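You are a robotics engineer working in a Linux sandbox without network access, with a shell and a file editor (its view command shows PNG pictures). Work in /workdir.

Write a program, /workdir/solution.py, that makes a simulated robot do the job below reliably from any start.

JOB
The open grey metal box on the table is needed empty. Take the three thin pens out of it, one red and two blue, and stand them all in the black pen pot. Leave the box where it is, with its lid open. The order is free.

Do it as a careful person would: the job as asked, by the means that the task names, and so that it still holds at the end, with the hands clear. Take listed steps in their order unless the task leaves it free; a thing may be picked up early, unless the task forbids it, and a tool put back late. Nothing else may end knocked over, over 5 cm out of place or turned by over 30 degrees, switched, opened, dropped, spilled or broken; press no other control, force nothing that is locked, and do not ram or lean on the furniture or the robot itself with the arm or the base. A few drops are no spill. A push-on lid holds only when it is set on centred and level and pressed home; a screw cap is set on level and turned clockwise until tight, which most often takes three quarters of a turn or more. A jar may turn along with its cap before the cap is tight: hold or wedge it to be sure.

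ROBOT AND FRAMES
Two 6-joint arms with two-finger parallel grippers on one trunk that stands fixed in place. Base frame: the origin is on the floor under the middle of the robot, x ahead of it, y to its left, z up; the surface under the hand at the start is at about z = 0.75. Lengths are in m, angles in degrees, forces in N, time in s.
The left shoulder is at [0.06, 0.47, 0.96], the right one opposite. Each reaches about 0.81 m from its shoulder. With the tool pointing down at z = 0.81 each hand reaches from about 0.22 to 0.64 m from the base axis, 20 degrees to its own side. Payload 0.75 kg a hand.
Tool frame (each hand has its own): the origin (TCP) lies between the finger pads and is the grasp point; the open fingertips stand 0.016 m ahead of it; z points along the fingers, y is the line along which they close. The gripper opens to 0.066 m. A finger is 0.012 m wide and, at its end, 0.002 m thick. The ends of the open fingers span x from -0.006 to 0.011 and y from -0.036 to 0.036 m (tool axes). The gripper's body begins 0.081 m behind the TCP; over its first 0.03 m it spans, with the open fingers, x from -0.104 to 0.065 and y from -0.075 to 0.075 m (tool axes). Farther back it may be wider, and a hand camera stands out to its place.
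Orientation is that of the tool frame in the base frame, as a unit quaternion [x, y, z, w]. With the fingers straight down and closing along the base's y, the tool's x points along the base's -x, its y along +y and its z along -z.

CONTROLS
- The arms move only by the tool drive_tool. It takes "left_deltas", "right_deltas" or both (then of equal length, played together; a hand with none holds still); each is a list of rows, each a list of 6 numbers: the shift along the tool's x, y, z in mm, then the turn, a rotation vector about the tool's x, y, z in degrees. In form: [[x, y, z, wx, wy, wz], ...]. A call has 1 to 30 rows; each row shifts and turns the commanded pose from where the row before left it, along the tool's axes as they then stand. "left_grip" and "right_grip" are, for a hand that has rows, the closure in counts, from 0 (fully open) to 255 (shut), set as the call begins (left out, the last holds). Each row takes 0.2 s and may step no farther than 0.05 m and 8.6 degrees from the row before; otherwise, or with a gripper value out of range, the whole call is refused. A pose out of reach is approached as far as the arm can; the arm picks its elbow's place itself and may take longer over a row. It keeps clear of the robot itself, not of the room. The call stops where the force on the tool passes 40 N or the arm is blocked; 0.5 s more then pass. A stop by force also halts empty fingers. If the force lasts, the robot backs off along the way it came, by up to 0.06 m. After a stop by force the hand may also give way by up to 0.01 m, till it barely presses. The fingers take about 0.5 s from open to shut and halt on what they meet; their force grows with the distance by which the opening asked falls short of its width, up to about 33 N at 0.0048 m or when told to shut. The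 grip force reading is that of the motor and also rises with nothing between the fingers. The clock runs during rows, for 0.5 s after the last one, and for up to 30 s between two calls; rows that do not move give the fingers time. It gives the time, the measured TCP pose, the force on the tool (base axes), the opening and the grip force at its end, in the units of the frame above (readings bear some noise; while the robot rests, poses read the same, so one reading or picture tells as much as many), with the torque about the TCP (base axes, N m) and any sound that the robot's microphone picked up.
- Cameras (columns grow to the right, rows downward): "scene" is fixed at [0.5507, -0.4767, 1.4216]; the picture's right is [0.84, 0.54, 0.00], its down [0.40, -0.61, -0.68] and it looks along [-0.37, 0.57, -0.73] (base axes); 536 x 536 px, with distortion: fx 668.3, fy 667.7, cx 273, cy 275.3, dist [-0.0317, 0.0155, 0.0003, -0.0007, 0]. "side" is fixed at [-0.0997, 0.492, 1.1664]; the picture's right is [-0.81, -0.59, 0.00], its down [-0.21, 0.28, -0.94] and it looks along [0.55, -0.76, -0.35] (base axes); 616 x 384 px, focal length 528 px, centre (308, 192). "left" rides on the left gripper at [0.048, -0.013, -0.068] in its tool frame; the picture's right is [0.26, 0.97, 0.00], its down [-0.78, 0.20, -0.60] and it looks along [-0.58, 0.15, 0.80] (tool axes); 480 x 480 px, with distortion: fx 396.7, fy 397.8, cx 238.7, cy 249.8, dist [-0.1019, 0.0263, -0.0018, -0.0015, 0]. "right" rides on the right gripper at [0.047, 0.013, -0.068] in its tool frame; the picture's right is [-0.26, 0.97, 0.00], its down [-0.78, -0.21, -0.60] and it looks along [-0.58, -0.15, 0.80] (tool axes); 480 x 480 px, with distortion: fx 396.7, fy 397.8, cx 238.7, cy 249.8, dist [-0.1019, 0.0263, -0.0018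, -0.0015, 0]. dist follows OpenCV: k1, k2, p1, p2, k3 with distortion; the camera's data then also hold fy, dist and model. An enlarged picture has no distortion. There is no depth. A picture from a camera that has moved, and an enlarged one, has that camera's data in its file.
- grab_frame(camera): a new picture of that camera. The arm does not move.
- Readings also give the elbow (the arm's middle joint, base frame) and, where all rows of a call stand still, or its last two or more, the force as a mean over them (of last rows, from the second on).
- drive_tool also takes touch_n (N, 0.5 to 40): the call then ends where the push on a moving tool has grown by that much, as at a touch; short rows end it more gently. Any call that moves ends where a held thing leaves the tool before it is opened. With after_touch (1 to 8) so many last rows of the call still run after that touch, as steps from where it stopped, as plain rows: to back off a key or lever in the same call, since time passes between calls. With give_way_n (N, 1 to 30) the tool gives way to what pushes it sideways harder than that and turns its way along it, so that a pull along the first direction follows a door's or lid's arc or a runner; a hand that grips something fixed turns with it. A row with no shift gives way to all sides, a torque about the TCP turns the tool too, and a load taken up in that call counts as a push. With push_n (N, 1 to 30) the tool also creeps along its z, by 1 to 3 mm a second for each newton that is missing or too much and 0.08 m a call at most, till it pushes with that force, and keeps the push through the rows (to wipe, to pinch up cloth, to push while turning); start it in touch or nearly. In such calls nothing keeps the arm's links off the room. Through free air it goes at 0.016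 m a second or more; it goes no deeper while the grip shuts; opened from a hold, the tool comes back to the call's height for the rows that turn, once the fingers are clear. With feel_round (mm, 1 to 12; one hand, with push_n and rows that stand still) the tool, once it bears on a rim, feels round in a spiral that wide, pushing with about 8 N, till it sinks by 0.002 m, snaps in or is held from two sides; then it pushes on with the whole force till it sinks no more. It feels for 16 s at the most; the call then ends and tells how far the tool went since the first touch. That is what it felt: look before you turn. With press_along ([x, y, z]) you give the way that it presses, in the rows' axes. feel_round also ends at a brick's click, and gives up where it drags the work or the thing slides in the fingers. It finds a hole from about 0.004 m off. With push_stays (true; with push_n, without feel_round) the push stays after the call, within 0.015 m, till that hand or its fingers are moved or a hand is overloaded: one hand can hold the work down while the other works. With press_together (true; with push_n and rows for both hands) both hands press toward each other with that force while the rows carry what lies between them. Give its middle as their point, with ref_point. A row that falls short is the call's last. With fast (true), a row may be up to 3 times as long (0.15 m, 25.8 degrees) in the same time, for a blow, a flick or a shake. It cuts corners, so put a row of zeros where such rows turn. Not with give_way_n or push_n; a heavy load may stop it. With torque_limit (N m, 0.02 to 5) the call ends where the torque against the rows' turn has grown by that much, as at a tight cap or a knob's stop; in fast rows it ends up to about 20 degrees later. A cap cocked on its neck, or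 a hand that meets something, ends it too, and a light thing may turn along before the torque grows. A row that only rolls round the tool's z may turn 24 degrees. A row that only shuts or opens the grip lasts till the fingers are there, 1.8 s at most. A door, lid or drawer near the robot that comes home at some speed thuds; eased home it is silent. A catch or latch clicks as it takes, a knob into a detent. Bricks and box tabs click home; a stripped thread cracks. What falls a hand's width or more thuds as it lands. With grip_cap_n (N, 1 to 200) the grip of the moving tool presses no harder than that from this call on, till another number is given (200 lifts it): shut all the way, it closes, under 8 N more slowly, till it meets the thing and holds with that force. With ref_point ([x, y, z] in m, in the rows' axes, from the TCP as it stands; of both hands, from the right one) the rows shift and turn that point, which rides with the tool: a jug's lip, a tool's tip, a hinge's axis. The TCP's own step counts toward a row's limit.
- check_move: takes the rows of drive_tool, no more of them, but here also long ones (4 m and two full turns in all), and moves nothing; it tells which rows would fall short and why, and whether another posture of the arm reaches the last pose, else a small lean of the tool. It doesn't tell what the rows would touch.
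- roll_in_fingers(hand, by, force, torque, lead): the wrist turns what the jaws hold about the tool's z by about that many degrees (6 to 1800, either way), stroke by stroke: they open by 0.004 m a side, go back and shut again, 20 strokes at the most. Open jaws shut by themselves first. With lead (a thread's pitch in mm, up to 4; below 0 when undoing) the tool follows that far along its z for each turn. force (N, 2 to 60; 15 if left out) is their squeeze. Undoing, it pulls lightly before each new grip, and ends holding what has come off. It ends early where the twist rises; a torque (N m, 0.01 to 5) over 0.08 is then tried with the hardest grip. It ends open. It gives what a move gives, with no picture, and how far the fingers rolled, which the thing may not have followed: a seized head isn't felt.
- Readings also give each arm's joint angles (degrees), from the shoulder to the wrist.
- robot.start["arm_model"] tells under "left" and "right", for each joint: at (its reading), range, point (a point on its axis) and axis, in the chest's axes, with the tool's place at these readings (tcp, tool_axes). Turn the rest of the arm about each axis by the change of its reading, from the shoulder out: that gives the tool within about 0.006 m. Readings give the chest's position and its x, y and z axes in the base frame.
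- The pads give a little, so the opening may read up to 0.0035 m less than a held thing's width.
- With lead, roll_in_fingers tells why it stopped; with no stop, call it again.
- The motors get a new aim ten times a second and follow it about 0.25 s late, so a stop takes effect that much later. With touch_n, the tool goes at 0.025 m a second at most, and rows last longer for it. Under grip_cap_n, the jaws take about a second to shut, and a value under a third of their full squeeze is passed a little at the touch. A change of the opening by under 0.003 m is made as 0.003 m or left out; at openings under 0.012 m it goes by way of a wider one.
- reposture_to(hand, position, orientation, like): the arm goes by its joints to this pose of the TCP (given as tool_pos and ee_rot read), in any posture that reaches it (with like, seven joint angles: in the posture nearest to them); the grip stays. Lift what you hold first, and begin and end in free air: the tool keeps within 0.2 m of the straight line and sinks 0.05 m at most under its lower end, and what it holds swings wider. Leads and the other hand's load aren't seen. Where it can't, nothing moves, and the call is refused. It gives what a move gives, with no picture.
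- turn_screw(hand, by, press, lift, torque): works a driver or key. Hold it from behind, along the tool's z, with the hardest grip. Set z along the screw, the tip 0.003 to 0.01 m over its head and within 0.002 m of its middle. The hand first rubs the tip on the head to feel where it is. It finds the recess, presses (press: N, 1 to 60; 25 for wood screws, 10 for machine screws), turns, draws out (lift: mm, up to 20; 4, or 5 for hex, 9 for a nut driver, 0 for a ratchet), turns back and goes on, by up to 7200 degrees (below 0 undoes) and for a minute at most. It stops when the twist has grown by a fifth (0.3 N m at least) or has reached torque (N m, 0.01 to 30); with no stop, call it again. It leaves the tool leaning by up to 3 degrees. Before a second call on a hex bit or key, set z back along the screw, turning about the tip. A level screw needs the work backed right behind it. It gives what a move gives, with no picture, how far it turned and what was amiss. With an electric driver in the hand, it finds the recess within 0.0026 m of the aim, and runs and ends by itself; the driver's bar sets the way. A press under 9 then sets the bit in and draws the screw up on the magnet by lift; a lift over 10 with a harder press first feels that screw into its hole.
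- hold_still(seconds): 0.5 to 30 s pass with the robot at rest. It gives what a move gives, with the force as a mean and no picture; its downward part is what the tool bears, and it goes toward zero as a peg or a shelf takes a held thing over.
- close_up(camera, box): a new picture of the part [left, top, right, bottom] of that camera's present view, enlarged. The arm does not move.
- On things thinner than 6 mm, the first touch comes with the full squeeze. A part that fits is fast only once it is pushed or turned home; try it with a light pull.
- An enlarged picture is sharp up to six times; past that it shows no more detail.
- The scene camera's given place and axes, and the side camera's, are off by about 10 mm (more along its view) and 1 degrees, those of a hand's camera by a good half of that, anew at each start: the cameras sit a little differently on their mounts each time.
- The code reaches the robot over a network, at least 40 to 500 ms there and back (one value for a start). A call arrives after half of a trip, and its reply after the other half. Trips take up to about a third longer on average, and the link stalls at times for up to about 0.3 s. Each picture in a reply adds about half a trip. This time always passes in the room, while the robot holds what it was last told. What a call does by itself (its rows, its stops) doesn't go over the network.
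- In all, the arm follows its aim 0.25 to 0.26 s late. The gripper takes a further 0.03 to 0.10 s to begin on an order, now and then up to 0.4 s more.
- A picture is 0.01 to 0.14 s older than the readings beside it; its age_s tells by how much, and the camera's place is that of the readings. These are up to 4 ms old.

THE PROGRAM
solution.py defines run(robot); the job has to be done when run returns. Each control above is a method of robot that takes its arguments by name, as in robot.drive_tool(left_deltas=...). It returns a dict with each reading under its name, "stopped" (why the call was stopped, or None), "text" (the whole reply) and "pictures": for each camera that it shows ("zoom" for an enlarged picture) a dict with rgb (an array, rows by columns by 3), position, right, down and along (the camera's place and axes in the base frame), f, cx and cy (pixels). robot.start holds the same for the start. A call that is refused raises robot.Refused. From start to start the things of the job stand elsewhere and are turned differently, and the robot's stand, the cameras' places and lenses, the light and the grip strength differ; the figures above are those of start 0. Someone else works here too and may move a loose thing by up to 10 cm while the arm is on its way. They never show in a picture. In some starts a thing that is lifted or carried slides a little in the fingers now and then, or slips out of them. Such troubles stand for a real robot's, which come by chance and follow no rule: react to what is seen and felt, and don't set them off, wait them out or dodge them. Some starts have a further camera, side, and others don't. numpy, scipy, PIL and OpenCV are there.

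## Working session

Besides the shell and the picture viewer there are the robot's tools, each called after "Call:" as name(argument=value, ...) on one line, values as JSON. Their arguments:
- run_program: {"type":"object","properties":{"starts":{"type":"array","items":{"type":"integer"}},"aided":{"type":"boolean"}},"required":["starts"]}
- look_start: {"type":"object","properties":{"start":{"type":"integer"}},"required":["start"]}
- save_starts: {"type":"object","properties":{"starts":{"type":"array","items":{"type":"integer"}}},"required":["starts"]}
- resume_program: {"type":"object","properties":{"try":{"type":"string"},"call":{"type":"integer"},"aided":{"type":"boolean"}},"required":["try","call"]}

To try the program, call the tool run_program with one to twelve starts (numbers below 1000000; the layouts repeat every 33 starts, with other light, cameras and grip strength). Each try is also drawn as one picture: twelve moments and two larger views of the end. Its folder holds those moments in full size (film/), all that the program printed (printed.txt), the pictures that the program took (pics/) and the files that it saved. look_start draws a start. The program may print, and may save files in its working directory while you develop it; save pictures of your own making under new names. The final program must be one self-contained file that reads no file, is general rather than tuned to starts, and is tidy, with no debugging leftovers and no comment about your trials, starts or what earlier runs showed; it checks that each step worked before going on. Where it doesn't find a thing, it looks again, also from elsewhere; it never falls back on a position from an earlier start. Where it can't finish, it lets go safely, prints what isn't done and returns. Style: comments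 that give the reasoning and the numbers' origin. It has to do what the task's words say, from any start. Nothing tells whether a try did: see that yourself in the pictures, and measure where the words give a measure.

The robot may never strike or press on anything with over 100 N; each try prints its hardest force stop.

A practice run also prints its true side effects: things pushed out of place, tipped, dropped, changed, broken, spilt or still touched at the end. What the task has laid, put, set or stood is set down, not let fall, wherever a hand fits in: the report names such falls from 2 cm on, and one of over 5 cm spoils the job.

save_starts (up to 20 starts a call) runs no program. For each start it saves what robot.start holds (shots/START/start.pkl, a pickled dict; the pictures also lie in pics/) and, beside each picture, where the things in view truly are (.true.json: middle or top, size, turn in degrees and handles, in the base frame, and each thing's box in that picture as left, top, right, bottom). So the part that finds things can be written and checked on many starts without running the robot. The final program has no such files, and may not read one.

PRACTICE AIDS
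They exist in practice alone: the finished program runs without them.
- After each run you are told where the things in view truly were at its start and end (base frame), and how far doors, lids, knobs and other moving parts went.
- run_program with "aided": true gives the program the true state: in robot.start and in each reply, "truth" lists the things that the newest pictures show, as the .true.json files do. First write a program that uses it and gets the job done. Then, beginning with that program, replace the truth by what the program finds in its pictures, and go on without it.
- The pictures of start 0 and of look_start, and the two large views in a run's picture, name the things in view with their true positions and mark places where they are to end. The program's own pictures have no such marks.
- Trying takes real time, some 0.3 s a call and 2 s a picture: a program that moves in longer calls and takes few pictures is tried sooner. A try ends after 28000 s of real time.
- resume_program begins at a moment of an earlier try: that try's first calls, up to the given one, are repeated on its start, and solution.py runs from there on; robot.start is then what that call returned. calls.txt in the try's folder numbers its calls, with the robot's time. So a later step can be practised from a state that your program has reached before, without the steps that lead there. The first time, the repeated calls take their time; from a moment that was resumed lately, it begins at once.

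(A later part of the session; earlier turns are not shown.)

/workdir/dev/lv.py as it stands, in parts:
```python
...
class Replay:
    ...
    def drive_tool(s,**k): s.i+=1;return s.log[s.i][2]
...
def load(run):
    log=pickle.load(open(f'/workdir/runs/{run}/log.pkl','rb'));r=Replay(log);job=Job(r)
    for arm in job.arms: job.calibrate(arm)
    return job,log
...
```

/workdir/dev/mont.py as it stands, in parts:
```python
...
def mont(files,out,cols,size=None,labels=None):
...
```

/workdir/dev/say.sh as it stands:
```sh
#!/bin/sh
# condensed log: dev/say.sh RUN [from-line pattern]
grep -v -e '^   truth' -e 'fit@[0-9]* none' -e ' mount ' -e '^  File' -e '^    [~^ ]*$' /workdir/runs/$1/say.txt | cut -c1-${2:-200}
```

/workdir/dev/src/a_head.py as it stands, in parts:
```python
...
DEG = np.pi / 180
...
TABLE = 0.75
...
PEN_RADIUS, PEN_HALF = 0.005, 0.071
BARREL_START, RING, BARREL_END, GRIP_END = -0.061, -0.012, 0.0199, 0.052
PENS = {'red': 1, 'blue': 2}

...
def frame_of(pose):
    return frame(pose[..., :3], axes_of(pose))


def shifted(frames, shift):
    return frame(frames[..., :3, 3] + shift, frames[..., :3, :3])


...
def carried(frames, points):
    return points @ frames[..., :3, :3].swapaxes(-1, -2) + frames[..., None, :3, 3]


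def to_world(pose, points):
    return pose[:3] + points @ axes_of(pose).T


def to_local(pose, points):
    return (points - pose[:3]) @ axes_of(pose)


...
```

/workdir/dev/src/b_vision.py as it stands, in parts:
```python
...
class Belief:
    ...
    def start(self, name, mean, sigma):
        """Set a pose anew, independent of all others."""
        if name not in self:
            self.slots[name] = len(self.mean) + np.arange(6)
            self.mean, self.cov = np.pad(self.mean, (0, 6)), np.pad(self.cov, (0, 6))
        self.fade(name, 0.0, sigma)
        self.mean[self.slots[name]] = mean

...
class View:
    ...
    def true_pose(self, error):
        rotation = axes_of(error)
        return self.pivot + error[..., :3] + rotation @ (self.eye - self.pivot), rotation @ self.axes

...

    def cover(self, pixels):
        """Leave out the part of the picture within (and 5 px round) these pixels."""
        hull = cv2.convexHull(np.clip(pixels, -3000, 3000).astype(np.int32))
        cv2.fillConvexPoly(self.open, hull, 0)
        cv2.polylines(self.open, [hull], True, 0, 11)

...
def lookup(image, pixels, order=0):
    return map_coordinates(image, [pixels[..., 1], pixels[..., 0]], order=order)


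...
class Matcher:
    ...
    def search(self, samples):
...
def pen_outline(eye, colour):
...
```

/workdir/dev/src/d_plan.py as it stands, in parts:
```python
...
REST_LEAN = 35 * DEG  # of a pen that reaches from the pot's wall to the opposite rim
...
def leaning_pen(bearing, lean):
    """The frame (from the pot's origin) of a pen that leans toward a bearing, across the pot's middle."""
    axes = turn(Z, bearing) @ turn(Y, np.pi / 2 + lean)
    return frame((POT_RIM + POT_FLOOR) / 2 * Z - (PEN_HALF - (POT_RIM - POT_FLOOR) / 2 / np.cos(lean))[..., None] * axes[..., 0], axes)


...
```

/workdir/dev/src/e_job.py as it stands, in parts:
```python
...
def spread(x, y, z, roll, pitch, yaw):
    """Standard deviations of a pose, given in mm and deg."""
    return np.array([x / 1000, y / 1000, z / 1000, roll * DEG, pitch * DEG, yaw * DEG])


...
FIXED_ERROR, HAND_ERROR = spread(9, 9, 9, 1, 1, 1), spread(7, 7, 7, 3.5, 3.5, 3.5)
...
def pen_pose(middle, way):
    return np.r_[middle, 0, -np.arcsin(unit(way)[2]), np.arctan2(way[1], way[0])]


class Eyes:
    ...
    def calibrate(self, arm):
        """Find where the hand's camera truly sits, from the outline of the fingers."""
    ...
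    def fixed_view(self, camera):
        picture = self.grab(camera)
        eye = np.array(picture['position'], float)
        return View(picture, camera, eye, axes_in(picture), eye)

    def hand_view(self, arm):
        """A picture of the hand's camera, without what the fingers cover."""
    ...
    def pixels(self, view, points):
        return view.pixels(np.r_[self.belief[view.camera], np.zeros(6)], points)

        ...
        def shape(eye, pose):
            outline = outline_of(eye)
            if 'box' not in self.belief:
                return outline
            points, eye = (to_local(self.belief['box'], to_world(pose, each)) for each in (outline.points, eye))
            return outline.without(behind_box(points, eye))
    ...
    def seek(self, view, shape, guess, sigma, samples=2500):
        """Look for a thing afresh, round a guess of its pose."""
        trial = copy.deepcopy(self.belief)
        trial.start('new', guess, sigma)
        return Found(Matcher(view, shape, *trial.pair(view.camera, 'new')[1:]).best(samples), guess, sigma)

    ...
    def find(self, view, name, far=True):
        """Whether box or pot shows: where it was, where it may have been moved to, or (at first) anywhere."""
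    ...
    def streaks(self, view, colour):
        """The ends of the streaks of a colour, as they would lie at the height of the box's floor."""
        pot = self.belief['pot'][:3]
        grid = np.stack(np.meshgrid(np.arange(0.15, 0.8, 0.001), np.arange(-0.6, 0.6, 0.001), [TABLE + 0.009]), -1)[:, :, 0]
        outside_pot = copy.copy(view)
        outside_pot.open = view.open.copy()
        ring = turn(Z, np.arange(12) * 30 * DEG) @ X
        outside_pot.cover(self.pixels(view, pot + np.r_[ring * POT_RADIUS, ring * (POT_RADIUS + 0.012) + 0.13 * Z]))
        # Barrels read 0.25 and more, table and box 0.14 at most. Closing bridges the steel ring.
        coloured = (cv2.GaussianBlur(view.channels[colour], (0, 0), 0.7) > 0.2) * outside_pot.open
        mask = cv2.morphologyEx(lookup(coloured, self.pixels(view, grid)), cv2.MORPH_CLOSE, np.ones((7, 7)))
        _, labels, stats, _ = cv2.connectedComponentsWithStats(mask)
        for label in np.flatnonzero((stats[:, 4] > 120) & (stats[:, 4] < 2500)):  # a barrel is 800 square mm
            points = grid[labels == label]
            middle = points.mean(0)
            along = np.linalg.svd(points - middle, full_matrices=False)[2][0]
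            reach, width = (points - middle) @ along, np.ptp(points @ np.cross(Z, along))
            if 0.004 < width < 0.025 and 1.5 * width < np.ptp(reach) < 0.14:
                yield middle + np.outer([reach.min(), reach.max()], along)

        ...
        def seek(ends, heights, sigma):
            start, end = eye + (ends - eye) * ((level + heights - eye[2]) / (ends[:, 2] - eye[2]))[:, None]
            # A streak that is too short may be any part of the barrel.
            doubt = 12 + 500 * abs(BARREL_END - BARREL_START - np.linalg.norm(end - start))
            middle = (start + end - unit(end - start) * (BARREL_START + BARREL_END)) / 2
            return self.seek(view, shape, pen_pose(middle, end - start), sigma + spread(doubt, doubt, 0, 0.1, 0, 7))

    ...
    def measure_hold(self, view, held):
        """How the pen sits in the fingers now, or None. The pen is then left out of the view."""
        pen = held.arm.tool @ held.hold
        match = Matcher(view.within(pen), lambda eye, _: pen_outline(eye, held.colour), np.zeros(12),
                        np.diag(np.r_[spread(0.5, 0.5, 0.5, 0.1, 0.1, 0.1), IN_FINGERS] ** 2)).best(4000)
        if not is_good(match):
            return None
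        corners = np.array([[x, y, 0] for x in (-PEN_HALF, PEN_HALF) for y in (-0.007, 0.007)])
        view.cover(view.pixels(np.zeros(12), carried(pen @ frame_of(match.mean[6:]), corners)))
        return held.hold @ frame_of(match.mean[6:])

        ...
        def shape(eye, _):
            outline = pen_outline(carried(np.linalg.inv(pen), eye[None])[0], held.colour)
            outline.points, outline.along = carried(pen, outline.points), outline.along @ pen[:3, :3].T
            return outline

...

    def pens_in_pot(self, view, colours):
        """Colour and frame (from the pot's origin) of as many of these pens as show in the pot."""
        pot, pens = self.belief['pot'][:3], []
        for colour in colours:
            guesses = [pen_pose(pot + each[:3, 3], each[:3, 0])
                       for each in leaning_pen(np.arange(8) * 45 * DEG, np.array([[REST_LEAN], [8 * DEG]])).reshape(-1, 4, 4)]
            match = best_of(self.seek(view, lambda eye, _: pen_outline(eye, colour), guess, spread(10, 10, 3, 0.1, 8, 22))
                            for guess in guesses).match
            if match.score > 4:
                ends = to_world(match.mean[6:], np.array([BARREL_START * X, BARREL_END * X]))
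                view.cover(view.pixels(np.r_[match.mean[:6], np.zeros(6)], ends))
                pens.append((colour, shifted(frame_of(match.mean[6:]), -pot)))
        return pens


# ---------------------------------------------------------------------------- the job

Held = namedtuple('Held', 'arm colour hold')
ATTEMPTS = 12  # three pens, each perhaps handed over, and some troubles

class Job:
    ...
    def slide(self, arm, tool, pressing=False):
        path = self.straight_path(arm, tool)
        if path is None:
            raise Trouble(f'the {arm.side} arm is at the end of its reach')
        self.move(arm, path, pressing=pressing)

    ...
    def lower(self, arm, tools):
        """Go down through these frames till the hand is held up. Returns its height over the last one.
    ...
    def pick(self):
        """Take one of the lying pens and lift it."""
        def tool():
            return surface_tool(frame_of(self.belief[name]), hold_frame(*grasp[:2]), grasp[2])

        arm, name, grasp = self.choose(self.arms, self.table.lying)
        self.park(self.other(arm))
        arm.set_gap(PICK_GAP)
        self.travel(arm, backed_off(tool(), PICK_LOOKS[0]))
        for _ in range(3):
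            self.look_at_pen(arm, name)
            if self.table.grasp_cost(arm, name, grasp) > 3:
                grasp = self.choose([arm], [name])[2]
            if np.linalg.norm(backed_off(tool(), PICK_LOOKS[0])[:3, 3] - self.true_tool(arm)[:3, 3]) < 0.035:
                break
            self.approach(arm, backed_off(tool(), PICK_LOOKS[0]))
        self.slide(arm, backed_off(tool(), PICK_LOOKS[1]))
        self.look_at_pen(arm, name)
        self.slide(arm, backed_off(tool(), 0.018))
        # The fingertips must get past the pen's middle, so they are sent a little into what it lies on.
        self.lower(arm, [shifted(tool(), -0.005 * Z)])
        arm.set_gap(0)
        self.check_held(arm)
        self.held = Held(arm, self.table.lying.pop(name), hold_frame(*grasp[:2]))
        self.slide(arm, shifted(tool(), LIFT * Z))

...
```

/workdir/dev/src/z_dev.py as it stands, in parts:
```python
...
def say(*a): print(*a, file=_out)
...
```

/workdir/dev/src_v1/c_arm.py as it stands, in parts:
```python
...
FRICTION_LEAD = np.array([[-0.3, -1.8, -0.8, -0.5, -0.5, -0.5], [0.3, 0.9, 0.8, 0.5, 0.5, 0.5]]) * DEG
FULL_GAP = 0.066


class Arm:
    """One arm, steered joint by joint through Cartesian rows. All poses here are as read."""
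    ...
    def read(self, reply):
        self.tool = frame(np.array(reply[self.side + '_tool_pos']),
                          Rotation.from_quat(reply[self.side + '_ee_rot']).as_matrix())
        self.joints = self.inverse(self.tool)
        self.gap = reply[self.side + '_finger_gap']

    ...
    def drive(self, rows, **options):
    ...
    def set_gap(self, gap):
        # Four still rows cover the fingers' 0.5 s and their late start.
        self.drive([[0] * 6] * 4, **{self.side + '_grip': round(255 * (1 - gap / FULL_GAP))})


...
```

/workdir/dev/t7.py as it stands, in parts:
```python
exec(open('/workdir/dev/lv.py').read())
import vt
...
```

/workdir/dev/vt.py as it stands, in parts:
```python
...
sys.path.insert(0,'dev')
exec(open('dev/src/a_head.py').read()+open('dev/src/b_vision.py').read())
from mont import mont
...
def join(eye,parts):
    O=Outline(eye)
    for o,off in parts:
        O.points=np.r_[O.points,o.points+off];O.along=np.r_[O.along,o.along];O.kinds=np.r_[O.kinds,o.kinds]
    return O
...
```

View /tmp/m.png

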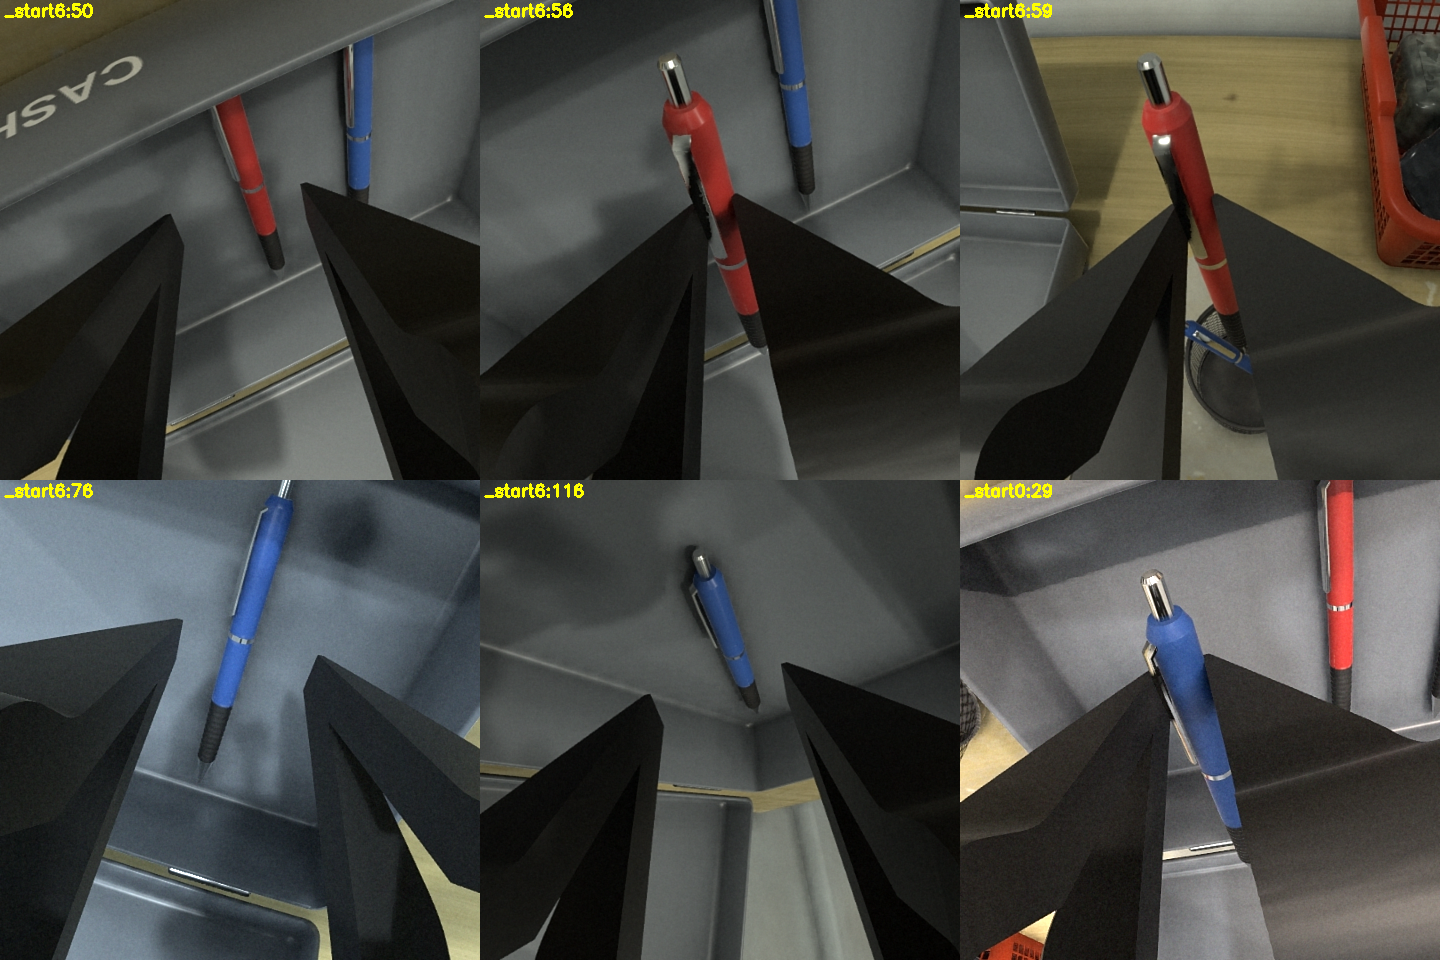

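```bash
cd /workdir; python - <<'E'
import pickle,numpy as np
log=pickle.load(open('runs/012_start6/log.pkl','rb'))
for i in (45,56,59,60,62,64,65,66,70):
    r=log[i][2]
    print(i,log[i][0],[(t['name'],t.get('centre'),t.get('yaw'),t.get('tilt'),t.get('foot_top_z')) for t in r.get('truth') or [] if t['name']=='pen'])
print(log[65][2]['text'][:900])
print(log[81][2]['text'][:900])
print([t for t in log[60][2]['truth'] if t['name']=='pen'][0])
E
grep -n INPOT runs/012_start*/say.txt | cut -c1-260
```

```text
45 grab_frame [('pen', [0.473, -0.23, 0.813], -101.0, 63, [0.75, 0.875]), ('pen', [0.496, 0.05, 0.759], 0.0, 0, [0.754, 0.764]), ('pen', [0.496, 0.1, 0.759], 0.0, 0, [0.754, 0.764])]
56 grab_frame [('pen', [0.473, -0.23, 0.813], -101.0, 63, [0.75, 0.875]), ('pen', [0.494, 0.048, 0.823], -3.0, 29, [0.816, 0.831]), ('pen', [0.497, 0.1, 0.759], 0.0, 0, [0.754, 0.764])]
59 grab_frame [('pen', [0.473, -0.23, 0.813], -101.0, 63, [0.75, 0.875]), ('pen', [0.47, -0.218, 0.97], -131.0, 79, [0.899, 1.041]), ('pen', [0.497, 0.1, 0.759], 0.0, 0, [0.754, 0.764])]
60 grab_frame [('pen', [0.473, -0.23, 0.813], -101.0, 63, [0.75, 0.875]), ('pen', [0.47, -0.218, 0.97], -131.0, 79, [0.899, 1.041]), ('pen', [0.497, 0.1, 0.759], 0.0, 0, [0.754, 0.764])]
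62 grab_frame [('pen', [0.473, -0.23, 0.813], -101.0, 63, [0.75, 0.875]), ('pen', [0.47, -0.218, 0.97], -131.0, 79, [0.899, 1.041]), ('pen', [0.497, 0.1, 0.759], 0.0, 0, [0.754, 0.764])]
64 drive_tool [('pen', [0.473, -0.23, 0.813], -101.0, 63, [0.75, 0.875]), ('pen', [0.464, -0.225, 0.911], 166.0, 86, [0.839, 0.982]), ('pen', [0.497, 0.1, 0.759], 0.0, 0, [0.754, 0.764])]
65 drive_tool [('pen', [0.473, -0.23, 0.813], -101.0, 63, [0.75, 0.875]), ('pen', [0.608, -0.315, 0.756], -133.0, 108, [0.749, 0.763]), ('pen', [0.497, 0.1, 0.759], 0.0, 0, [0.754, 0.764])]
66 drive_tool [('pen', [0.473, -0.23, 0.813], -101.0, 63, [0.75, 0.875]), ('pen', [0.608, -0.315, 0.756], -133.0, 108, [0.749, 0.763]), ('pen', [0.497, 0.1, 0.759], 0.0, 0, [0.754, 0.764])]
70 grab_frame [('pen', [0.473, -0.23, 0.813], -101.0, 63, [0.75, 0.875]), ('pen', [0.608, -0.315, 0.756], -133.0, 108, [0.749, 0.763]), ('pen', [0.497, 0.1, 0.759], 0.0, 0, [0.754, 0.764])]
clock: 124.8
left_tool_pos: [0.2985, 0.4046, 1.1748]
left_ee_rot: [0.56, 0.751, -0.213, 0.277]
left_force: [-0.2, -0.5, 0.5]
left_torque: [0.04, -0.1, 0.08]
left_finger_gap: 0.066
left_finger_force: 0.0
left_joint angles: [-16.5, -26.4, 0.0, 102.8, 41.8, 100.7, -80.8]
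left_elbow: [-0.0169, 0.447, 1.2548]
right_tool_pos: [0.4507, -0.2359, 0.923]
right_ee_rot: [0.846, -0.032, 0.532, 0.019]
right_force: [-0.6, -1.4, 0.6]
right_torque: [-0.08, -0.05, 0.07]
right_finger_gap: 0.0
right_finger_force: 18.7
right_joint angles: [49.5, 13.8, 0.0, 125.5, -99.8, 47.6, -45.3]
right_elbow: [0.1439, -0.3709, 1.2369]
right joints allow a turn about the tool's z of: [220.0, -130.0]
chest position: [-0.0001, -0.0, 0.9599]
chest axes: [[1.0, 0.0, 0.0], [0.0, 1.0, 0.0], [0.0, 0.0, 1.0]]
stopped in row 3 (right hand): the held thing left the tool; the commanded pose is now the measured one
clock: 161.5
left_tool_pos: [0.4605, 0.0981, 0.8208]
left_ee_rot: [-0.001, 0.999, -0.051, 0.013]
left_force: [-1.8, 1.9, 0.0]
left_torque: [0.03, 0.14, 0.0]
left_finger_gap: 0.0
left_finger_force: 18.7
left_joint angles: [41.6, 44.1, 0.0, 68.3, 3.8, 62.7, 40.1]
left_elbow: [0.2482, 0.303, 1.1339]
right_tool_pos: [0.27, -0.4055, 1.1593]
right_ee_rot: [-0.322, 0.93, 0.058, 0.168]
right_force: [1.0, 2.4, 0.9]
right_torque: [-0.05, -0.04, -0.05]
right_finger_gap: 0.066
right_finger_force: 0.0
right_joint angles: [7.9, -35.2, 0.0, 104.3, 10.1, 92.9, -28.2]
right_elbow: [-0.0632, -0.487, 1.2402]
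left joints allow a turn about the tool's z of: [210.0, -130.0]
chest position: [-0.0001, -0.0, 0.9599]
chest axes: [[1.0, 0.0, 0.0], [0.0, 1.0, 0.0], [0.0, 0.0, 1.0]]
stopped in row 5 (left hand): the held thing left the tool; the commanded pose is now the measured one
{'name': 'pen', 'centre': [0.473, -0.23, 0.813], 'size': [0.142, 0.012, 0.01], 'yaw': -101.0, 'tilt': 63, 'foot_top_z': [0.75, 0.875]}
runs/012_start0/say.txt:130:   INPOT 1 of 1 [('blue', array([ 370.5, -154.5,  813. ]), 37, 122)]
runs/012_start0/say.txt:220:   INPOT 2 of 2 [('blue', array([ 367.2, -156.1,  812.8]), 39, -87), ('red', array([ 377.9, -162.4,  824.7]), 12, 7)]
runs/012_start0/say.txt:317:   INPOT 3 of 3 [('blue', array([ 373.5, -161.2,  812.4]), 36, 54), ('red', array([ 378.9, -162.8,  824.9]), 18, -26), ('blue', array([ 373.8, -158.8,  812.7]), 31, 49)]
runs/012_start1/say.txt:136:   INPOT 1 of 1 [('blue', array([ 470.5, -152.2,  811.6]), 36, -162)]
runs/012_start1/say.txt:220:   INPOT 2 of 2 [('blue', array([ 478.6, -157.5,  813.4]), 32, -99), ('red', array([ 460.8, -160. ,  811.9]), 34, 85)]
runs/012_start1/say.txt:320:   INPOT 3 of 3 [('blue', array([ 455.2, -163.6,  810.3]), 37, 88), ('red', array([ 463.1, -161.2,  810.7]), 36, 90), ('blue', array([ 454.9, -162.8,  811.6]), 38, 89)]
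runs/012_start4/say.txt:117:   INPOT 1 of 1 [('blue', array([ 347.5, -254.6,  811. ]), 35, -51)]
runs/012_start4/say.txt:202:   INPOT 2 of 2 [('blue', array([ 345.4, -257.4,  811.2]), 33, -45), ('red', array([ 353.1, -249.8,  811.3]), 33, -44)]
runs/012_start4/say.txt:469:   INPOT 3 of 3 [('blue', array([ 353.4, -268.7,  811.1]), 35, 170), ('red', array([ 349.5, -261.2,  824. ]), 19, 7), ('blue', array([ 353.5, -268.8,  811.3]), 36, 171)]
runs/012_start6/say.txt:114:   INPOT 1 of 1 [('blue', array([ 476.5, -226.2,  811.5]), 35, -100)]
runs/012_start6/say.txt:360:   INPOT 2 of 2 [('blue', array([ 467.7, -246.5,  813. ]), 36, 124), ('blue', array([ 467.6, -246.5,  812.9]), 35, 124)]
```

```bash
cd /workdir; dev/say.sh 012_start6 200 | grep -A14 -e 'go@77 ' -e 'go@117 ' | cut -c1-200
```

```text
   go@77 left n4 p [459.6 104.9 783.7] err [-1.6  2.2 -1.4] dq [-0.1 -0.2  0.8  0.4 -0.3 -0.3] q [-41  46  73  -4  56 -39] lead [-0.2  0.7  0.6 -0.2 -0.4 -0.1] F [-4.3, 4.8, 4.0] gap 0.0319
   go@78 left n2 p [463.   96.9 770.6] err [ 1.9 -3.   8.2] dq [-0.1 -0.6 -0.7  0.2  0.7 -0.1] q [-41  48  71  -5  54 -39] lead [-0.3  0.7 -0.  -0.  -0.4  0. ] F [-14.0, 12.8, 11.1] gap 0.0322
   go@79 left n1 p [464.7  93.6 772. ] err [ 1.7 -3.3  1.4] dq [-0.1  0.5 -1.3  0.1  0.8 -0.1] q [-42  49  69  -5  55 -39] lead [-0.3  0.7 -0.  -0.  -0.4  0. ] F [-14.7, 13.6, 2.9] gap 0.0319
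   LOWERED short 9.6
   gap@80 left 0 -> 0.0115
   STOPPED stopped in row 5 (left hand): the held thing left the tool; the commanded pose is now the measured one
   go@81 left n6 p [460.5  98.1 820.8] err [ -0.6  -1.8 -26.6] dq [-0.4  3.  -0.4  0.6 -1.6 -0.5] q [-42  44  68  -4  63 -40] lead [0. 0. 0. 0. 0. 0.] F [-1.8, 1.9, 0.0] gap 0.0
[81] TROUBLE the left arm was stopped: stopped in row 5 (left hand): the held thing left the tool; the commanded pose is now the measured one
[81 t=162] recover 
   gap@82 left 0.032 -> 0.0319
   go@83 left n7 p [459.5  99.4 908. ] err [ -1.1   1.3 -12.8] dq [ 0.1  1.2  0.2 -0.2 -0.1 -0.1] q [-42  39  60  -4  77 -41] lead [-0.1 -1.6 -0.2  0.4  0.1 -0.3] F [-1.4, 2.0, -7.8] gap 0.0319
[83 t=165] survey 
   go@85 left n35 p [ 242.   404.3 1142.4] err [-8.7  2.4 -1.9] dq [ 3.2 -1.6  1.7 -1.2  1.8  2.3] q [ 26 -40 119 -45 102  86] lead [-3.2 -0.  -0.3  1.2 -1.8 -2.3] F [9.5, 0.1, 6.2] gap 0.0319
   gap@86 left 0.066 -> 0.066
   fit@87 scene light line sc 52.3 sh 0.76 chi 0.5 cam [-3.5 -8.3 -9.8  1.2  0.3  0.5] obj [497.9  48.8 750.2  -0.1  -0.   -0.2]
--
   go@117 right n3 p [492.5  29.5 787.5] err [ 0.1 -0.4  0.3] dq [-0.   0.2 -0.7 -0.6  1.1  0.1] q [ 47  55  60  14  33 -23] lead [ 0.  -0.2  0.7  0.2 -0.6 -0.1] F [-16.1, -17.5, 3.6] gap 0.0319
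   go@118 right n2 p [500.9  40.7 773.3] err [3.3 2.  6. ] dq [-0.1  0.  -1.1 -0.4  0.6  0.7] q [ 47  60  54  14  33 -22] lead [ 0.   0.  -0.   0.2 -0.6  0. ] F [-15.8, -18.3, 8.6] gap 0.0319
   go@119 right n1 p [503.2  43.5 774.5] err [2.3 2.8 1.2] dq [ 0.   0.6 -1.3 -0.1  0.3  0.1] q [ 47  60  53  14  33 -22] lead [ 0.   0.  -0.   0.2 -0.6  0. ] F [-17.1, -18.4, 5.3] gap 0.0319
   LOWERED short 7.2
   gap@120 right 0 -> 0.0118
   STOPPED stopped in row 7 (right hand): the held thing left the tool; the commanded pose is now the measured one
   go@121 right n6 p [496.3  36.8 823.8] err [ -1.2  -1.9 -28.5] dq [-0.   3.4 -1.9 -0.3  1.2 -0.1] q [ 47  55  52  11  42 -19] lead [0. 0. 0. 0. 0. 0.] F [-13.3, -14.6, -0.6] gap 0.0
[121] TROUBLE the right arm was stopped: stopped in row 7 (right hand): the held thing left the tool; the commanded pose is now the measured one
[121 t=249] recover 
   gap@122 right 0.032 -> 0.0319
   go@123 right n7 p [494.5  33.9 899.9] err [ -2.1  -3.  -24.1] dq [ 0.   1.4  1.1 -0.3 -0.5 -0.1] q [ 47  51  44   9  56 -16] lead [-0.  -1.4 -1.1 -0.1  1.   0.1] F [-0.8, 0.7, -9.2] gap 0.0319
[123 t=253] survey 
   go@124 right n22 p [ 263.7 -409.8 1156.7] err [-9.7 -4.8  0.8] dq [-3.1 -2.7  1.8  2.4 -0.1 -2.5] q [  6 -37 106  12  93 -30] lead [ 3.1  1.3 -1.8 -2.3  1.1  2.5] F [9.2, 3.0, 7.3] gap 0.0319
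   gap@125 right 0.066 -> 0.066
   fit@126 scene light line sc 48.8 sh 0.74 chi 0.6 cam [-3.5 -9.  -9.8  1.1  0.3  0.4] obj [497.   49.1 750.3  -0.1  -0.1  -0.1]
```

```bash
cd /workdir; cat > dev/mkexp.py <<'E'
import pickle,sys
run,first,last=sys.argv[1],int(sys.argv[2]),int(sys.argv[3])
log=pickle.load(open(f'/workdir/runs/{run}/log.pkl','rb'))
calls=[(i,log[i][0],log[i][1]) for i in range(first,last+1)]
open('/workdir/solution.py','w').write(f'''
CALLS={calls!r}
def run(robot):
    for i,name,kw in CALLS:
        if name!='drive_tool': continue
        side='left' if 'left_deltas' in kw else 'right'
        if kw.get(side+'_grip')==255:
            kw['grip_cap_n']={sys.argv[4]}; kw[side+'_deltas']=[[0]*6]*8
        r=robot.drive_tool(**kw)
        print(i,r['clock'],r[side+'_finger_gap'],r[side+'_finger_force'],r['stopped'],[(t.get('centre'),t.get('tilt')) for t in r.get('truth') or [] if t['name']=='pen'][1:2])
''')
E
python dev/mkexp.py 012_start6 54 65 10; python - <<'E'
import pickle
log=pickle.load(open('/workdir/runs/012_start6/log.pkl','rb'))
for i in (80,81,82,87,120,121,122,126):
    r=log[i][2]
    print(i,log[i][0],list(r['pictures']),[(t.get('centre'),t.get('yaw'),t.get('tilt')) for t in r.get('truth') or [] if t['name']=='pen'])
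E
```

```text
80 drive_tool [] [([0.473, -0.23, 0.813], -101.0, 63), ([0.608, -0.315, 0.756], -133.0, 108), ([0.498, 0.094, 0.759], 0.0, 15)]
81 drive_tool [] [([0.473, -0.23, 0.813], -101.0, 63), ([0.608, -0.315, 0.756], -133.0, 108), ([0.489, 0.098, 0.759], -2.0, 18)]
82 drive_tool [] [([0.473, -0.23, 0.813], -101.0, 63), ([0.608, -0.315, 0.756], -133.0, 108), ([0.489, 0.098, 0.759], -2.0, 18)]
87 grab_frame ['scene'] [([0.473, -0.23, 0.813], -101.0, 63), ([0.608, -0.315, 0.756], -133.0, 108), ([0.489, 0.098, 0.759], -2.0, 18)]
120 drive_tool [] [([0.473, -0.23, 0.813], -101.0, 63), ([0.608, -0.315, 0.756], -133.0, 108), ([0.521, 0.087, 0.759], 62.0, 19)]
121 drive_tool [] [([0.473, -0.23, 0.813], -101.0, 63), ([0.608, -0.315, 0.756], -133.0, 108), ([0.518, 0.075, 0.758], 62.0, 54)]
122 drive_tool [] [([0.473, -0.23, 0.813], -101.0, 63), ([0.608, -0.315, 0.756], -133.0, 108), ([0.518, 0.075, 0.758], 62.0, 54)]
126 grab_frame ['scene'] [([0.473, -0.23, 0.813], -101.0, 63), ([0.608, -0.315, 0.756], -133.0, 108), ([0.518, 0.075, 0.758], 62.0, 54)]
```

Call:
resume_program(try="012_start6", call=53, aided=true)

```text
start 6: the program ran to its end; ended at 124 s after 7 calls; force stops 0; side effects: pen is still touched; picture: runs/013_start6/film.png
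truly, at the start (base frame, m): pen middle [0.496, 0.0, 0.759], turned 0.0 degrees; pen pot top [0.471, -0.235, 0.754], turned 134.0 degrees; pen middle [0.496, 0.05, 0.759], turned 0.0 degrees; pen middle [0.496, 0.1, 0.759], turned 0.0 degrees; cash box hook middle [0.405, 0.139, 0.782], turned to 70.0 degrees (shut 0.0, open 70.0); pen pot middle [0.471, -0.235, 0.799], turned 134.0 degrees; cash box middle [0.498, 0.05, 0.776], turned -90.0 degrees; cash box lid middle [0.626, 0.05, 0.883], turned to 105.0 degrees (shut 0.0, open 105.0)
truly, at the end (base frame, m): pen middle [0.473, -0.23, 0.813], turned -101.0 degrees; pen pot top [0.471, -0.235, 0.754], turned 134.0 degrees; pen middle [0.463, -0.226, 0.89], turned 180.0 degrees; pen middle [0.497, 0.1, 0.759], turned 0.0 degrees; pen pot middle [0.471, -0.235, 0.799], turned 134.0 degrees; cash box middle [0.498, 0.05, 0.776], turned -90.0 degrees; small flat parcel middle [0.626, -0.445, 0.761], turned -108.0 degrees; cash box lid middle [0.627, 0.05, 0.883], turned to 105.0 degrees (shut 0.0, open 105.0); long flat parcel middle [0.686, -0.457, 0.814], turned -54.0 degrees; cash box hook middle [0.406, 0.14, 0.782], turned to 70.0 degrees (shut 0.0, open 70.0); red basket middle [0.71, -0.51, 0.81], turned -90.0 degrees; big parcel middle [0.77, -0.457, 0.786], turned -90.0 degrees
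truly, parts that move: cash box hook turns from 0 (shut) to 70 (open) degrees: 70 at the start, 70 to 70 on the way, 70 at the end; cash box lid turns from 0 (shut) to 105 (open) degrees: 105 at the start, 105 to 105 on the way, 105 at the end
54 107.0 0.0087 15.0 None [([0.497, 0.056, 0.76], 55)]
55 109.0 0.0087 14.5 None [([0.495, 0.05, 0.826], 56)]
57 115.6 0.0087 15.3 None [([0.473, -0.131, 0.958], 121)]
58 119.0 0.0087 14.2 None [([0.471, -0.22, 0.971], 79)]
63 120.9 0.0087 15.0 None [([0.469, -0.231, 0.978], 88)]
64 122.7 0.0087 14.7 None [([0.464, -0.227, 0.91], 88)]
65 123.8 0.0081 13.8 None [([0.463, -0.226, 0.89], 87)]
```

```bash
cd /workdir; cp -r dev/src dev/src_v2; python - <<'E'
import re
def sub(f,a,b,n=1):
    s=open(f).read(); assert s.count(a)>=1,(f,a); open(f,'w').write(s.replace(a,b) if n==0 else s.replace(a,b,n))
A,D,J='dev/src/c_arm.py','dev/src/d_plan.py','dev/src/e_job.py'
sub(A,"FULL_GAP = 0.066\n","""FULL_GAP = 0.066
# A pen weighs 0.1 N. Only the fingertips get round it, and a hard squeeze there can shoot it out.
GRIP_FORCE = 10
""")
sub(A,"""        # Four still rows cover the fingers' 0.5 s and their late start.
        self.drive([[0] * 6] * 4, **{self.side + '_grip': round(255 * (1 - gap / FULL_GAP))})
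""","""        # Six still rows cover the fingers' 1 s and their late start.
        self.drive([[0] * 6] * 6, grip_cap_n=GRIP_FORCE, **{self.side + '_grip': round(255 * (1 - gap / FULL_GAP))})
""")
sub(J,"""        # The fingertips must get past the pen's middle, so they are sent a little into what it lies on.
        self.lower(arm, [shifted(tool(), -0.005 * Z)])
        arm.set_gap(0)
""","""        # The fingertips must get past the pen's middle, so they are sent a little into what it lies on.
        # A leaning hand rests on one finger, and can go deeper once that has come nearer to the pen.
        for gap in (0.018, 0):
            self.slide(arm, shifted(tool(), -0.005 * Z), pressing=True)
            arm.set_gap(gap)
""")
sub(J,"""                ends = to_world(match.mean[6:], np.array([BARREL_START * X, BARREL_END * X]))
                view.cover(view.pixels(np.r_[match.mean[:6], np.zeros(6)], ends))
""","""                view.cover(view.pixels(match.mean, PEN_CORNERS))
""")
sub(J,"""        corners = np.array([[x, y, 0] for x in (-PEN_HALF, PEN_HALF) for y in (-0.007, 0.007)])
        view.cover(view.pixels(np.zeros(12), carried(pen @ frame_of(match.mean[6:]), corners)))
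""","""        view.cover(view.pixels(np.zeros(12), carried(pen @ frame_of(match.mean[6:]), PEN_CORNERS)))
""")
sub('dev/src/a_head.py',"PENS = {","PEN_CORNERS = np.array(list(itertools.product((-1, 1), repeat=3))) * [PEN_HALF, PEN_RADIUS, PEN_RADIUS]\nPENS = {")
E
cat > dev/lv.py <<'E'
# views out of logs, through the program's own classes
import sys,pickle,glob,json,time
sys.path.insert(0,'/workdir/dev')
exec(''.join(open(f).read() for f in sorted(glob.glob('/workdir/dev/src/[a-e]_*.py'))))
from mont import mont
np.set_printoptions(precision=1,suppress=True,linewidth=200)
U=np.r_[[1e3]*3,[57.3]*3]
class Replay:
    def __init__(s,log): s.log=log;s.start=log[0][2];s.i=0
    def drive_tool(s,**k): s.i+=1;return s.log[s.i][2]
    def grab_frame(s,camera):
        s.i+=1;return s.log[s.i][2]
def load(run):
    log=pickle.load(open(f'/workdir/runs/{run}/log.pkl','rb'));r=Replay(log);job=Job(r)
    for arm in job.arms: job.eyes.calibrate(arm)
    return job,log
def view_at(job,log,i):
    j=i
    while 'left_tool_pos' not in log[j][2]: j-=1
    for a in job.arms:a.read(log[j][2])
    job.robot.i=i-1;cam=log[i][1]['camera']
    return job.eyes.fixed_view(cam) if cam in job.eyes.fixed else job.eyes.hand_view(job.arms[cam=='right'])
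def truth(log,i,name): return [t for t in log[i][2].get('truth') or [] if t['name']==name and 'centre' in t]
def set_truth(job,log,i):
    for n,t in (('box','cash box'),('pot','pen pot')):
        for j in range(i,-1,-1):
            tt=truth(log,j,t)
            if tt: job.belief.start(n,np.r_[tt[0]['centre'][:2],TABLE,0,0,(tt[0]['yaw']+90)*DEG*(n=='box')],spread(2,2,.5,.1,.1,1));break
def draw(v,shape,state,im=None,col=(0,255,0)):
    if im is None:
        im=np.clip(v.rgb[...,::-1]*1.5,0,255).astype(np.uint8).copy();im[v.open==0]//=2
    o=shape(to_local(state[6:],v.true_pose(state[:6])[0]),state[6:])
    for u in v.pixels(state,o.points):
        if np.abs(u).max()<2000:cv2.circle(im,tuple(int(x) for x in np.round(u*8)),6,col,-1,cv2.LINE_AA,3)
    return im
E
cat > dev/t8.py <<'E'
# pens in pot: scores of successive fits, always asking for all three
exec(open('/workdir/dev/lv.py').read())
import re
ims=[];lab=[]
for run in sys.argv[1:]:
    job,log=load(run)
    txt=open(f'/workdir/runs/{run}/say.txt').read().split('\n')
    for k,l in enumerate(txt):
        if 'INPOT' in l:
            i=int(re.search(r'fit@(\d+)',txt[k-1]).group(1))
            set_truth(job,log,i);v=view_at(job,log,i);job.belief.start(v.camera,0,HAND_ERROR)
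            ok=job.eyes.find(v,'pot')
            im=np.clip(v.rgb[...,::-1]*1.5,0,255).astype(np.uint8).copy()
            out=[];old=best_of
            def best_of(f,_o=old):
                r=_o(f);out.append(r.match);return r
            pens=job.eyes.pens_in_pot(v,['red','blue','blue']);best_of=old
            for m in out:
                if m.score>2: draw(v,lambda e,_:pen_outline(e,'red'),m.mean,im,(0,255,0) if m.score>4 else (255,0,255))
            print(run,i,ok,l.split()[3],[(round(m.score,1),round(m.share,2)) for m in out])
            ims.append(im);lab.append(f'{run[4:]}:{i}')
mont(ims,'/tmp/m.png',4,(380,380),lab)
E
OMP_NUM_THREADS=1 python dev/t8.py 012_start0 012_start1 012_start4 012_start6; dev/build.sh
```

```text
012_start0 45 True 1 [(np.float64(5.7), np.float64(0.51)), (np.float64(14.8), np.float64(0.81)), (np.float64(2.4), np.float64(0.54))]
012_start0 76 True 2 [(np.float64(13.6), np.float64(0.73)), (np.float64(13.3), np.float64(0.72)), (np.float64(1.3), np.float64(0.42))]
012_start0 103 True 3 [(np.float64(12.5), np.float64(0.72)), (np.float64(6.9), np.float64(0.79)), (np.float64(4.0), np.float64(0.77))]
012_start1 45 True 1 [(np.float64(2.2), np.float64(0.37)), (np.float64(12.7), np.float64(0.69)), (np.float64(3.5), np.float64(0.51))]
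012_start1 75 True 2 [(np.float64(17.0), np.float64(0.82)), (np.float64(10.8), np.float64(0.78)), (np.float64(1.9), np.float64(0.69))]
012_start1 103 True 3 [(np.float64(12.0), np.float64(0.67)), (np.float64(9.3), np.float64(0.71)), (np.float64(4.5), np.float64(0.78))]
012_start4 45 True 1 [(np.float64(-0.4), np.float64(0.34)), (np.float64(21.3), np.float64(0.94)), (np.float64(0.7), np.float64(0.37))]
012_start4 72 True 2 [(np.float64(16.6), np.float64(0.81)), (np.float64(12.6), np.float64(0.75)), (np.float64(10.5), np.float64(0.97))]
012_start4 188 True 3 [(np.float64(13.1), np.float64(0.74)), (np.float64(12.3), np.float64(0.74)), (np.float64(7.0), np.float64(0.84))]
012_start6 45 True 1 [(np.float64(4.9), np.float64(0.46)), (np.float64(7.8), np.float64(0.88)), (np.float64(0.1), np.float64(0.34))]
012_start6 152 True 2 [(np.float64(4.9), np.float64(0.47)), (np.float64(9.2), np.float64(0.72)), (np.float64(5.3), np.float64(0.59))]
1451 solution.py
```

View /tmp/m.png

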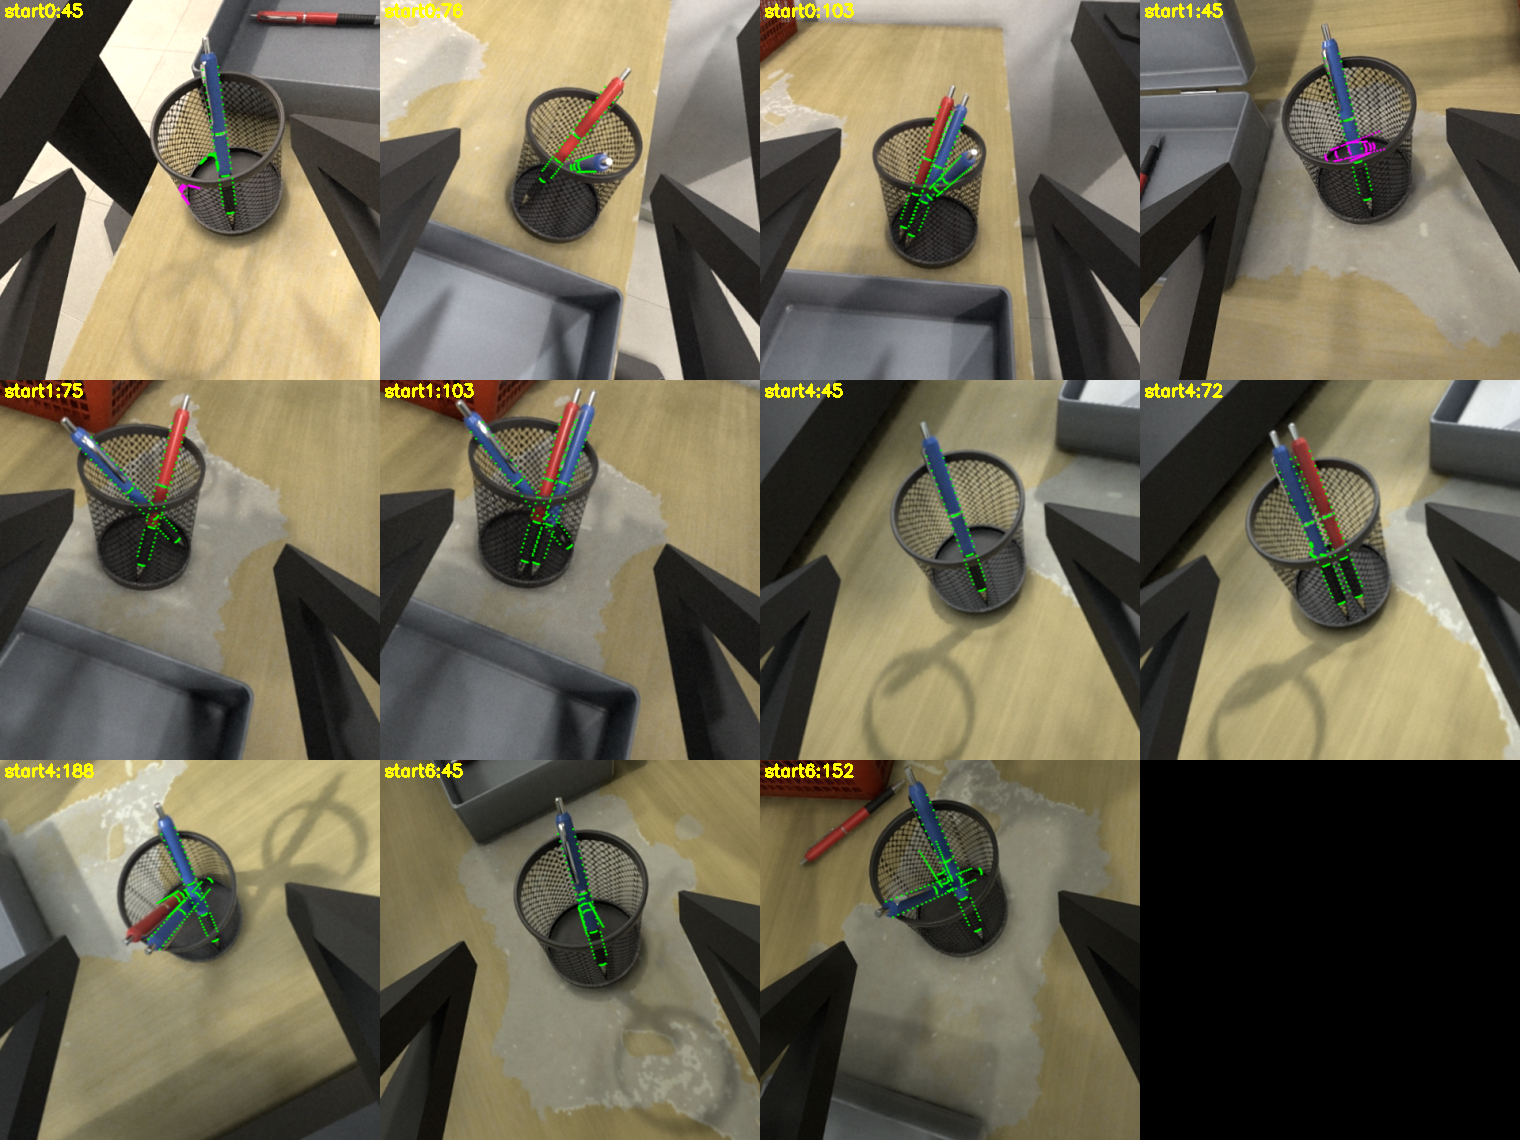

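```bash
cd /workdir; python - <<'E'
def sub(f,a,b,n=1):
    s=open(f).read(); assert s.count(a)>=1,(f,a); open(f,'w').write(s.replace(a,b) if n==0 else s.replace(a,b,n))
J='dev/src/e_job.py'
s=open(J).read()
i=s.index("    def pens_in_pot"); j=s.index("# ---------------------------------------------------------------------------- the job")
s=s[:i]+'''    def pens_in_pot(self, view, colours):
        """Colour and frame (from the pot's origin) of as many of these pens as show in the pot."""
        pot, pens = self.belief['pot'][:3], []
        poses = leaning_pen(np.arange(8) * 45 * DEG, np.array([[REST_LEAN], [8 * DEG]])).reshape(-1, 4, 4)
        barrel = np.linspace(BARREL_START + 0.003, RING - 0.003, 12)[:, None] * X
        for colour in colours:
            finds = [self.seek(view, lambda eye, _: pen_outline(eye, colour), pen_pose(pot + pose[:3, 3], pose[:3, 0]),
                               spread(10, 10, 3, 0.1, 8, 22)) for pose in poses]
            # The mesh and the other pens offer edges enough, so the barrel's colour has to be there too.
            finds = [found for found in finds if found.match.score > 2
                     and lookup(view.coloured(colour), view.pixels(found.match.mean, barrel)).mean() > 0.4]
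            if finds:
                state = best_of(finds).match.mean
                view.cover(view.pixels(state, PEN_CORNERS), margin=0)
                pens.append((colour, shifted(frame_of(state[6:]), -pot)))
        return pens


'''+s[j:]
open(J,'w').write(s)
sub(J,"""        # Barrels read 0.25 and more, table and box 0.14 at most. Closing bridges the steel ring.
        coloured = (cv2.GaussianBlur(view.channels[colour], (0, 0), 0.7) > 0.2) * outside_pot.open
        mask = cv2.morphologyEx(lookup(coloured, self.pixels(view, grid)), cv2.MORPH_CLOSE, np.ones((7, 7)))
""","""        mask = lookup(outside_pot.coloured(colour), self.pixels(view, grid))
        mask = cv2.morphologyEx(mask, cv2.MORPH_CLOSE, np.ones((7, 7)))  # bridges the steel ring
""")
B='dev/src/b_vision.py'
sub(B,'''    def cover(self, pixels):
        """Leave out the part of the picture within (and 5 px round) these pixels."""
''','''    def coloured(self, colour):
        # Barrels read 0.25 and more, table and box 0.14 at most.
        return (cv2.GaussianBlur(self.channels[colour], (0, 0), 0.7) > 0.2) * self.open

    def cover(self, pixels, margin=5):
        """Leave out the part of the picture within and just round these pixels."""
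''')
sub(B,"True, 0, 11)","True, 0, 2 * margin + 1)")
E
cat > dev/t8.py <<'E'
# pens in pot, always asking for all three
exec(open('/workdir/dev/lv.py').read())
import re
ims=[];lab=[]
for run in sys.argv[1:]:
    job,log=load(run)
    txt=open(f'/workdir/runs/{run}/say.txt').read().split('\n')
    for k,l in enumerate(txt):
        if 'INPOT' in l:
            i=int(re.search(r'fit@(\d+)',txt[k-1]).group(1))
            set_truth(job,log,i);v=view_at(job,log,i);job.belief.start(v.camera,0,HAND_ERROR)
            ok=job.eyes.find(v,'pot')
            im=np.clip(v.rgb[...,::-1]*1.5,0,255).astype(np.uint8).copy()
            out=[];old=best_of
            def best_of(f,_o=old):
                r=_o(f);out.append(r.match);return r
            pens=job.eyes.pens_in_pot(v,['red','blue','blue']);best_of=old
            for m in out: draw(v,lambda e,_:pen_outline(e,'red'),m.mean,im)
            n=sum(t['foot_top_z'][1]>0.85 for t in truth(log,i,'pen'))
            print(run,i,ok,n,[c[0] for c,_ in pens],[(float(round(m.score,1)),float(round(m.share,2))) for m in out],'' if n==len(pens) else '<<<<')
            ims.append(im);lab.append(f'{run[4:]}:{i}')
mont(ims,'/tmp/m.png',4,(380,380),lab)
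E
OMP_NUM_THREADS=1 python dev/t8.py 012_start0 012_start1 012_start4 012_start6
```

```text
012_start0 45 True 1 ['b'] [(17.7, 0.84)] 
012_start0 76 True 2 ['r'] [(13.6, 0.73)] <<<<
012_start0 103 True 3 ['r', 'b', 'b'] [(12.5, 0.72), (14.1, 0.78), (8.7, 0.87)] 
012_start1 45 True 1 ['b'] [(12.7, 0.69)] 
012_start1 75 True 2 ['r', 'b'] [(17.0, 0.82), (11.1, 0.76)] 
012_start1 103 True 3 ['r', 'b', 'b'] [(12.0, 0.67), (11.0, 0.83), (9.7, 0.81)] 
012_start4 45 True 1 ['b'] [(21.3, 0.94)] 
012_start4 72 True 2 ['r', 'b'] [(16.6, 0.81), (17.5, 0.83)] 
012_start4 188 True 3 ['r', 'b', 'b'] [(13.1, 0.74), (12.9, 0.72), (6.5, 0.66)] 
012_start6 45 True 1 ['b', 'b'] [(15.6, 0.79), (2.7, 0.47)] <<<<
012_start6 152 True 2 ['b', 'b'] [(14.9, 0.76), (8.3, 0.66)] 
```

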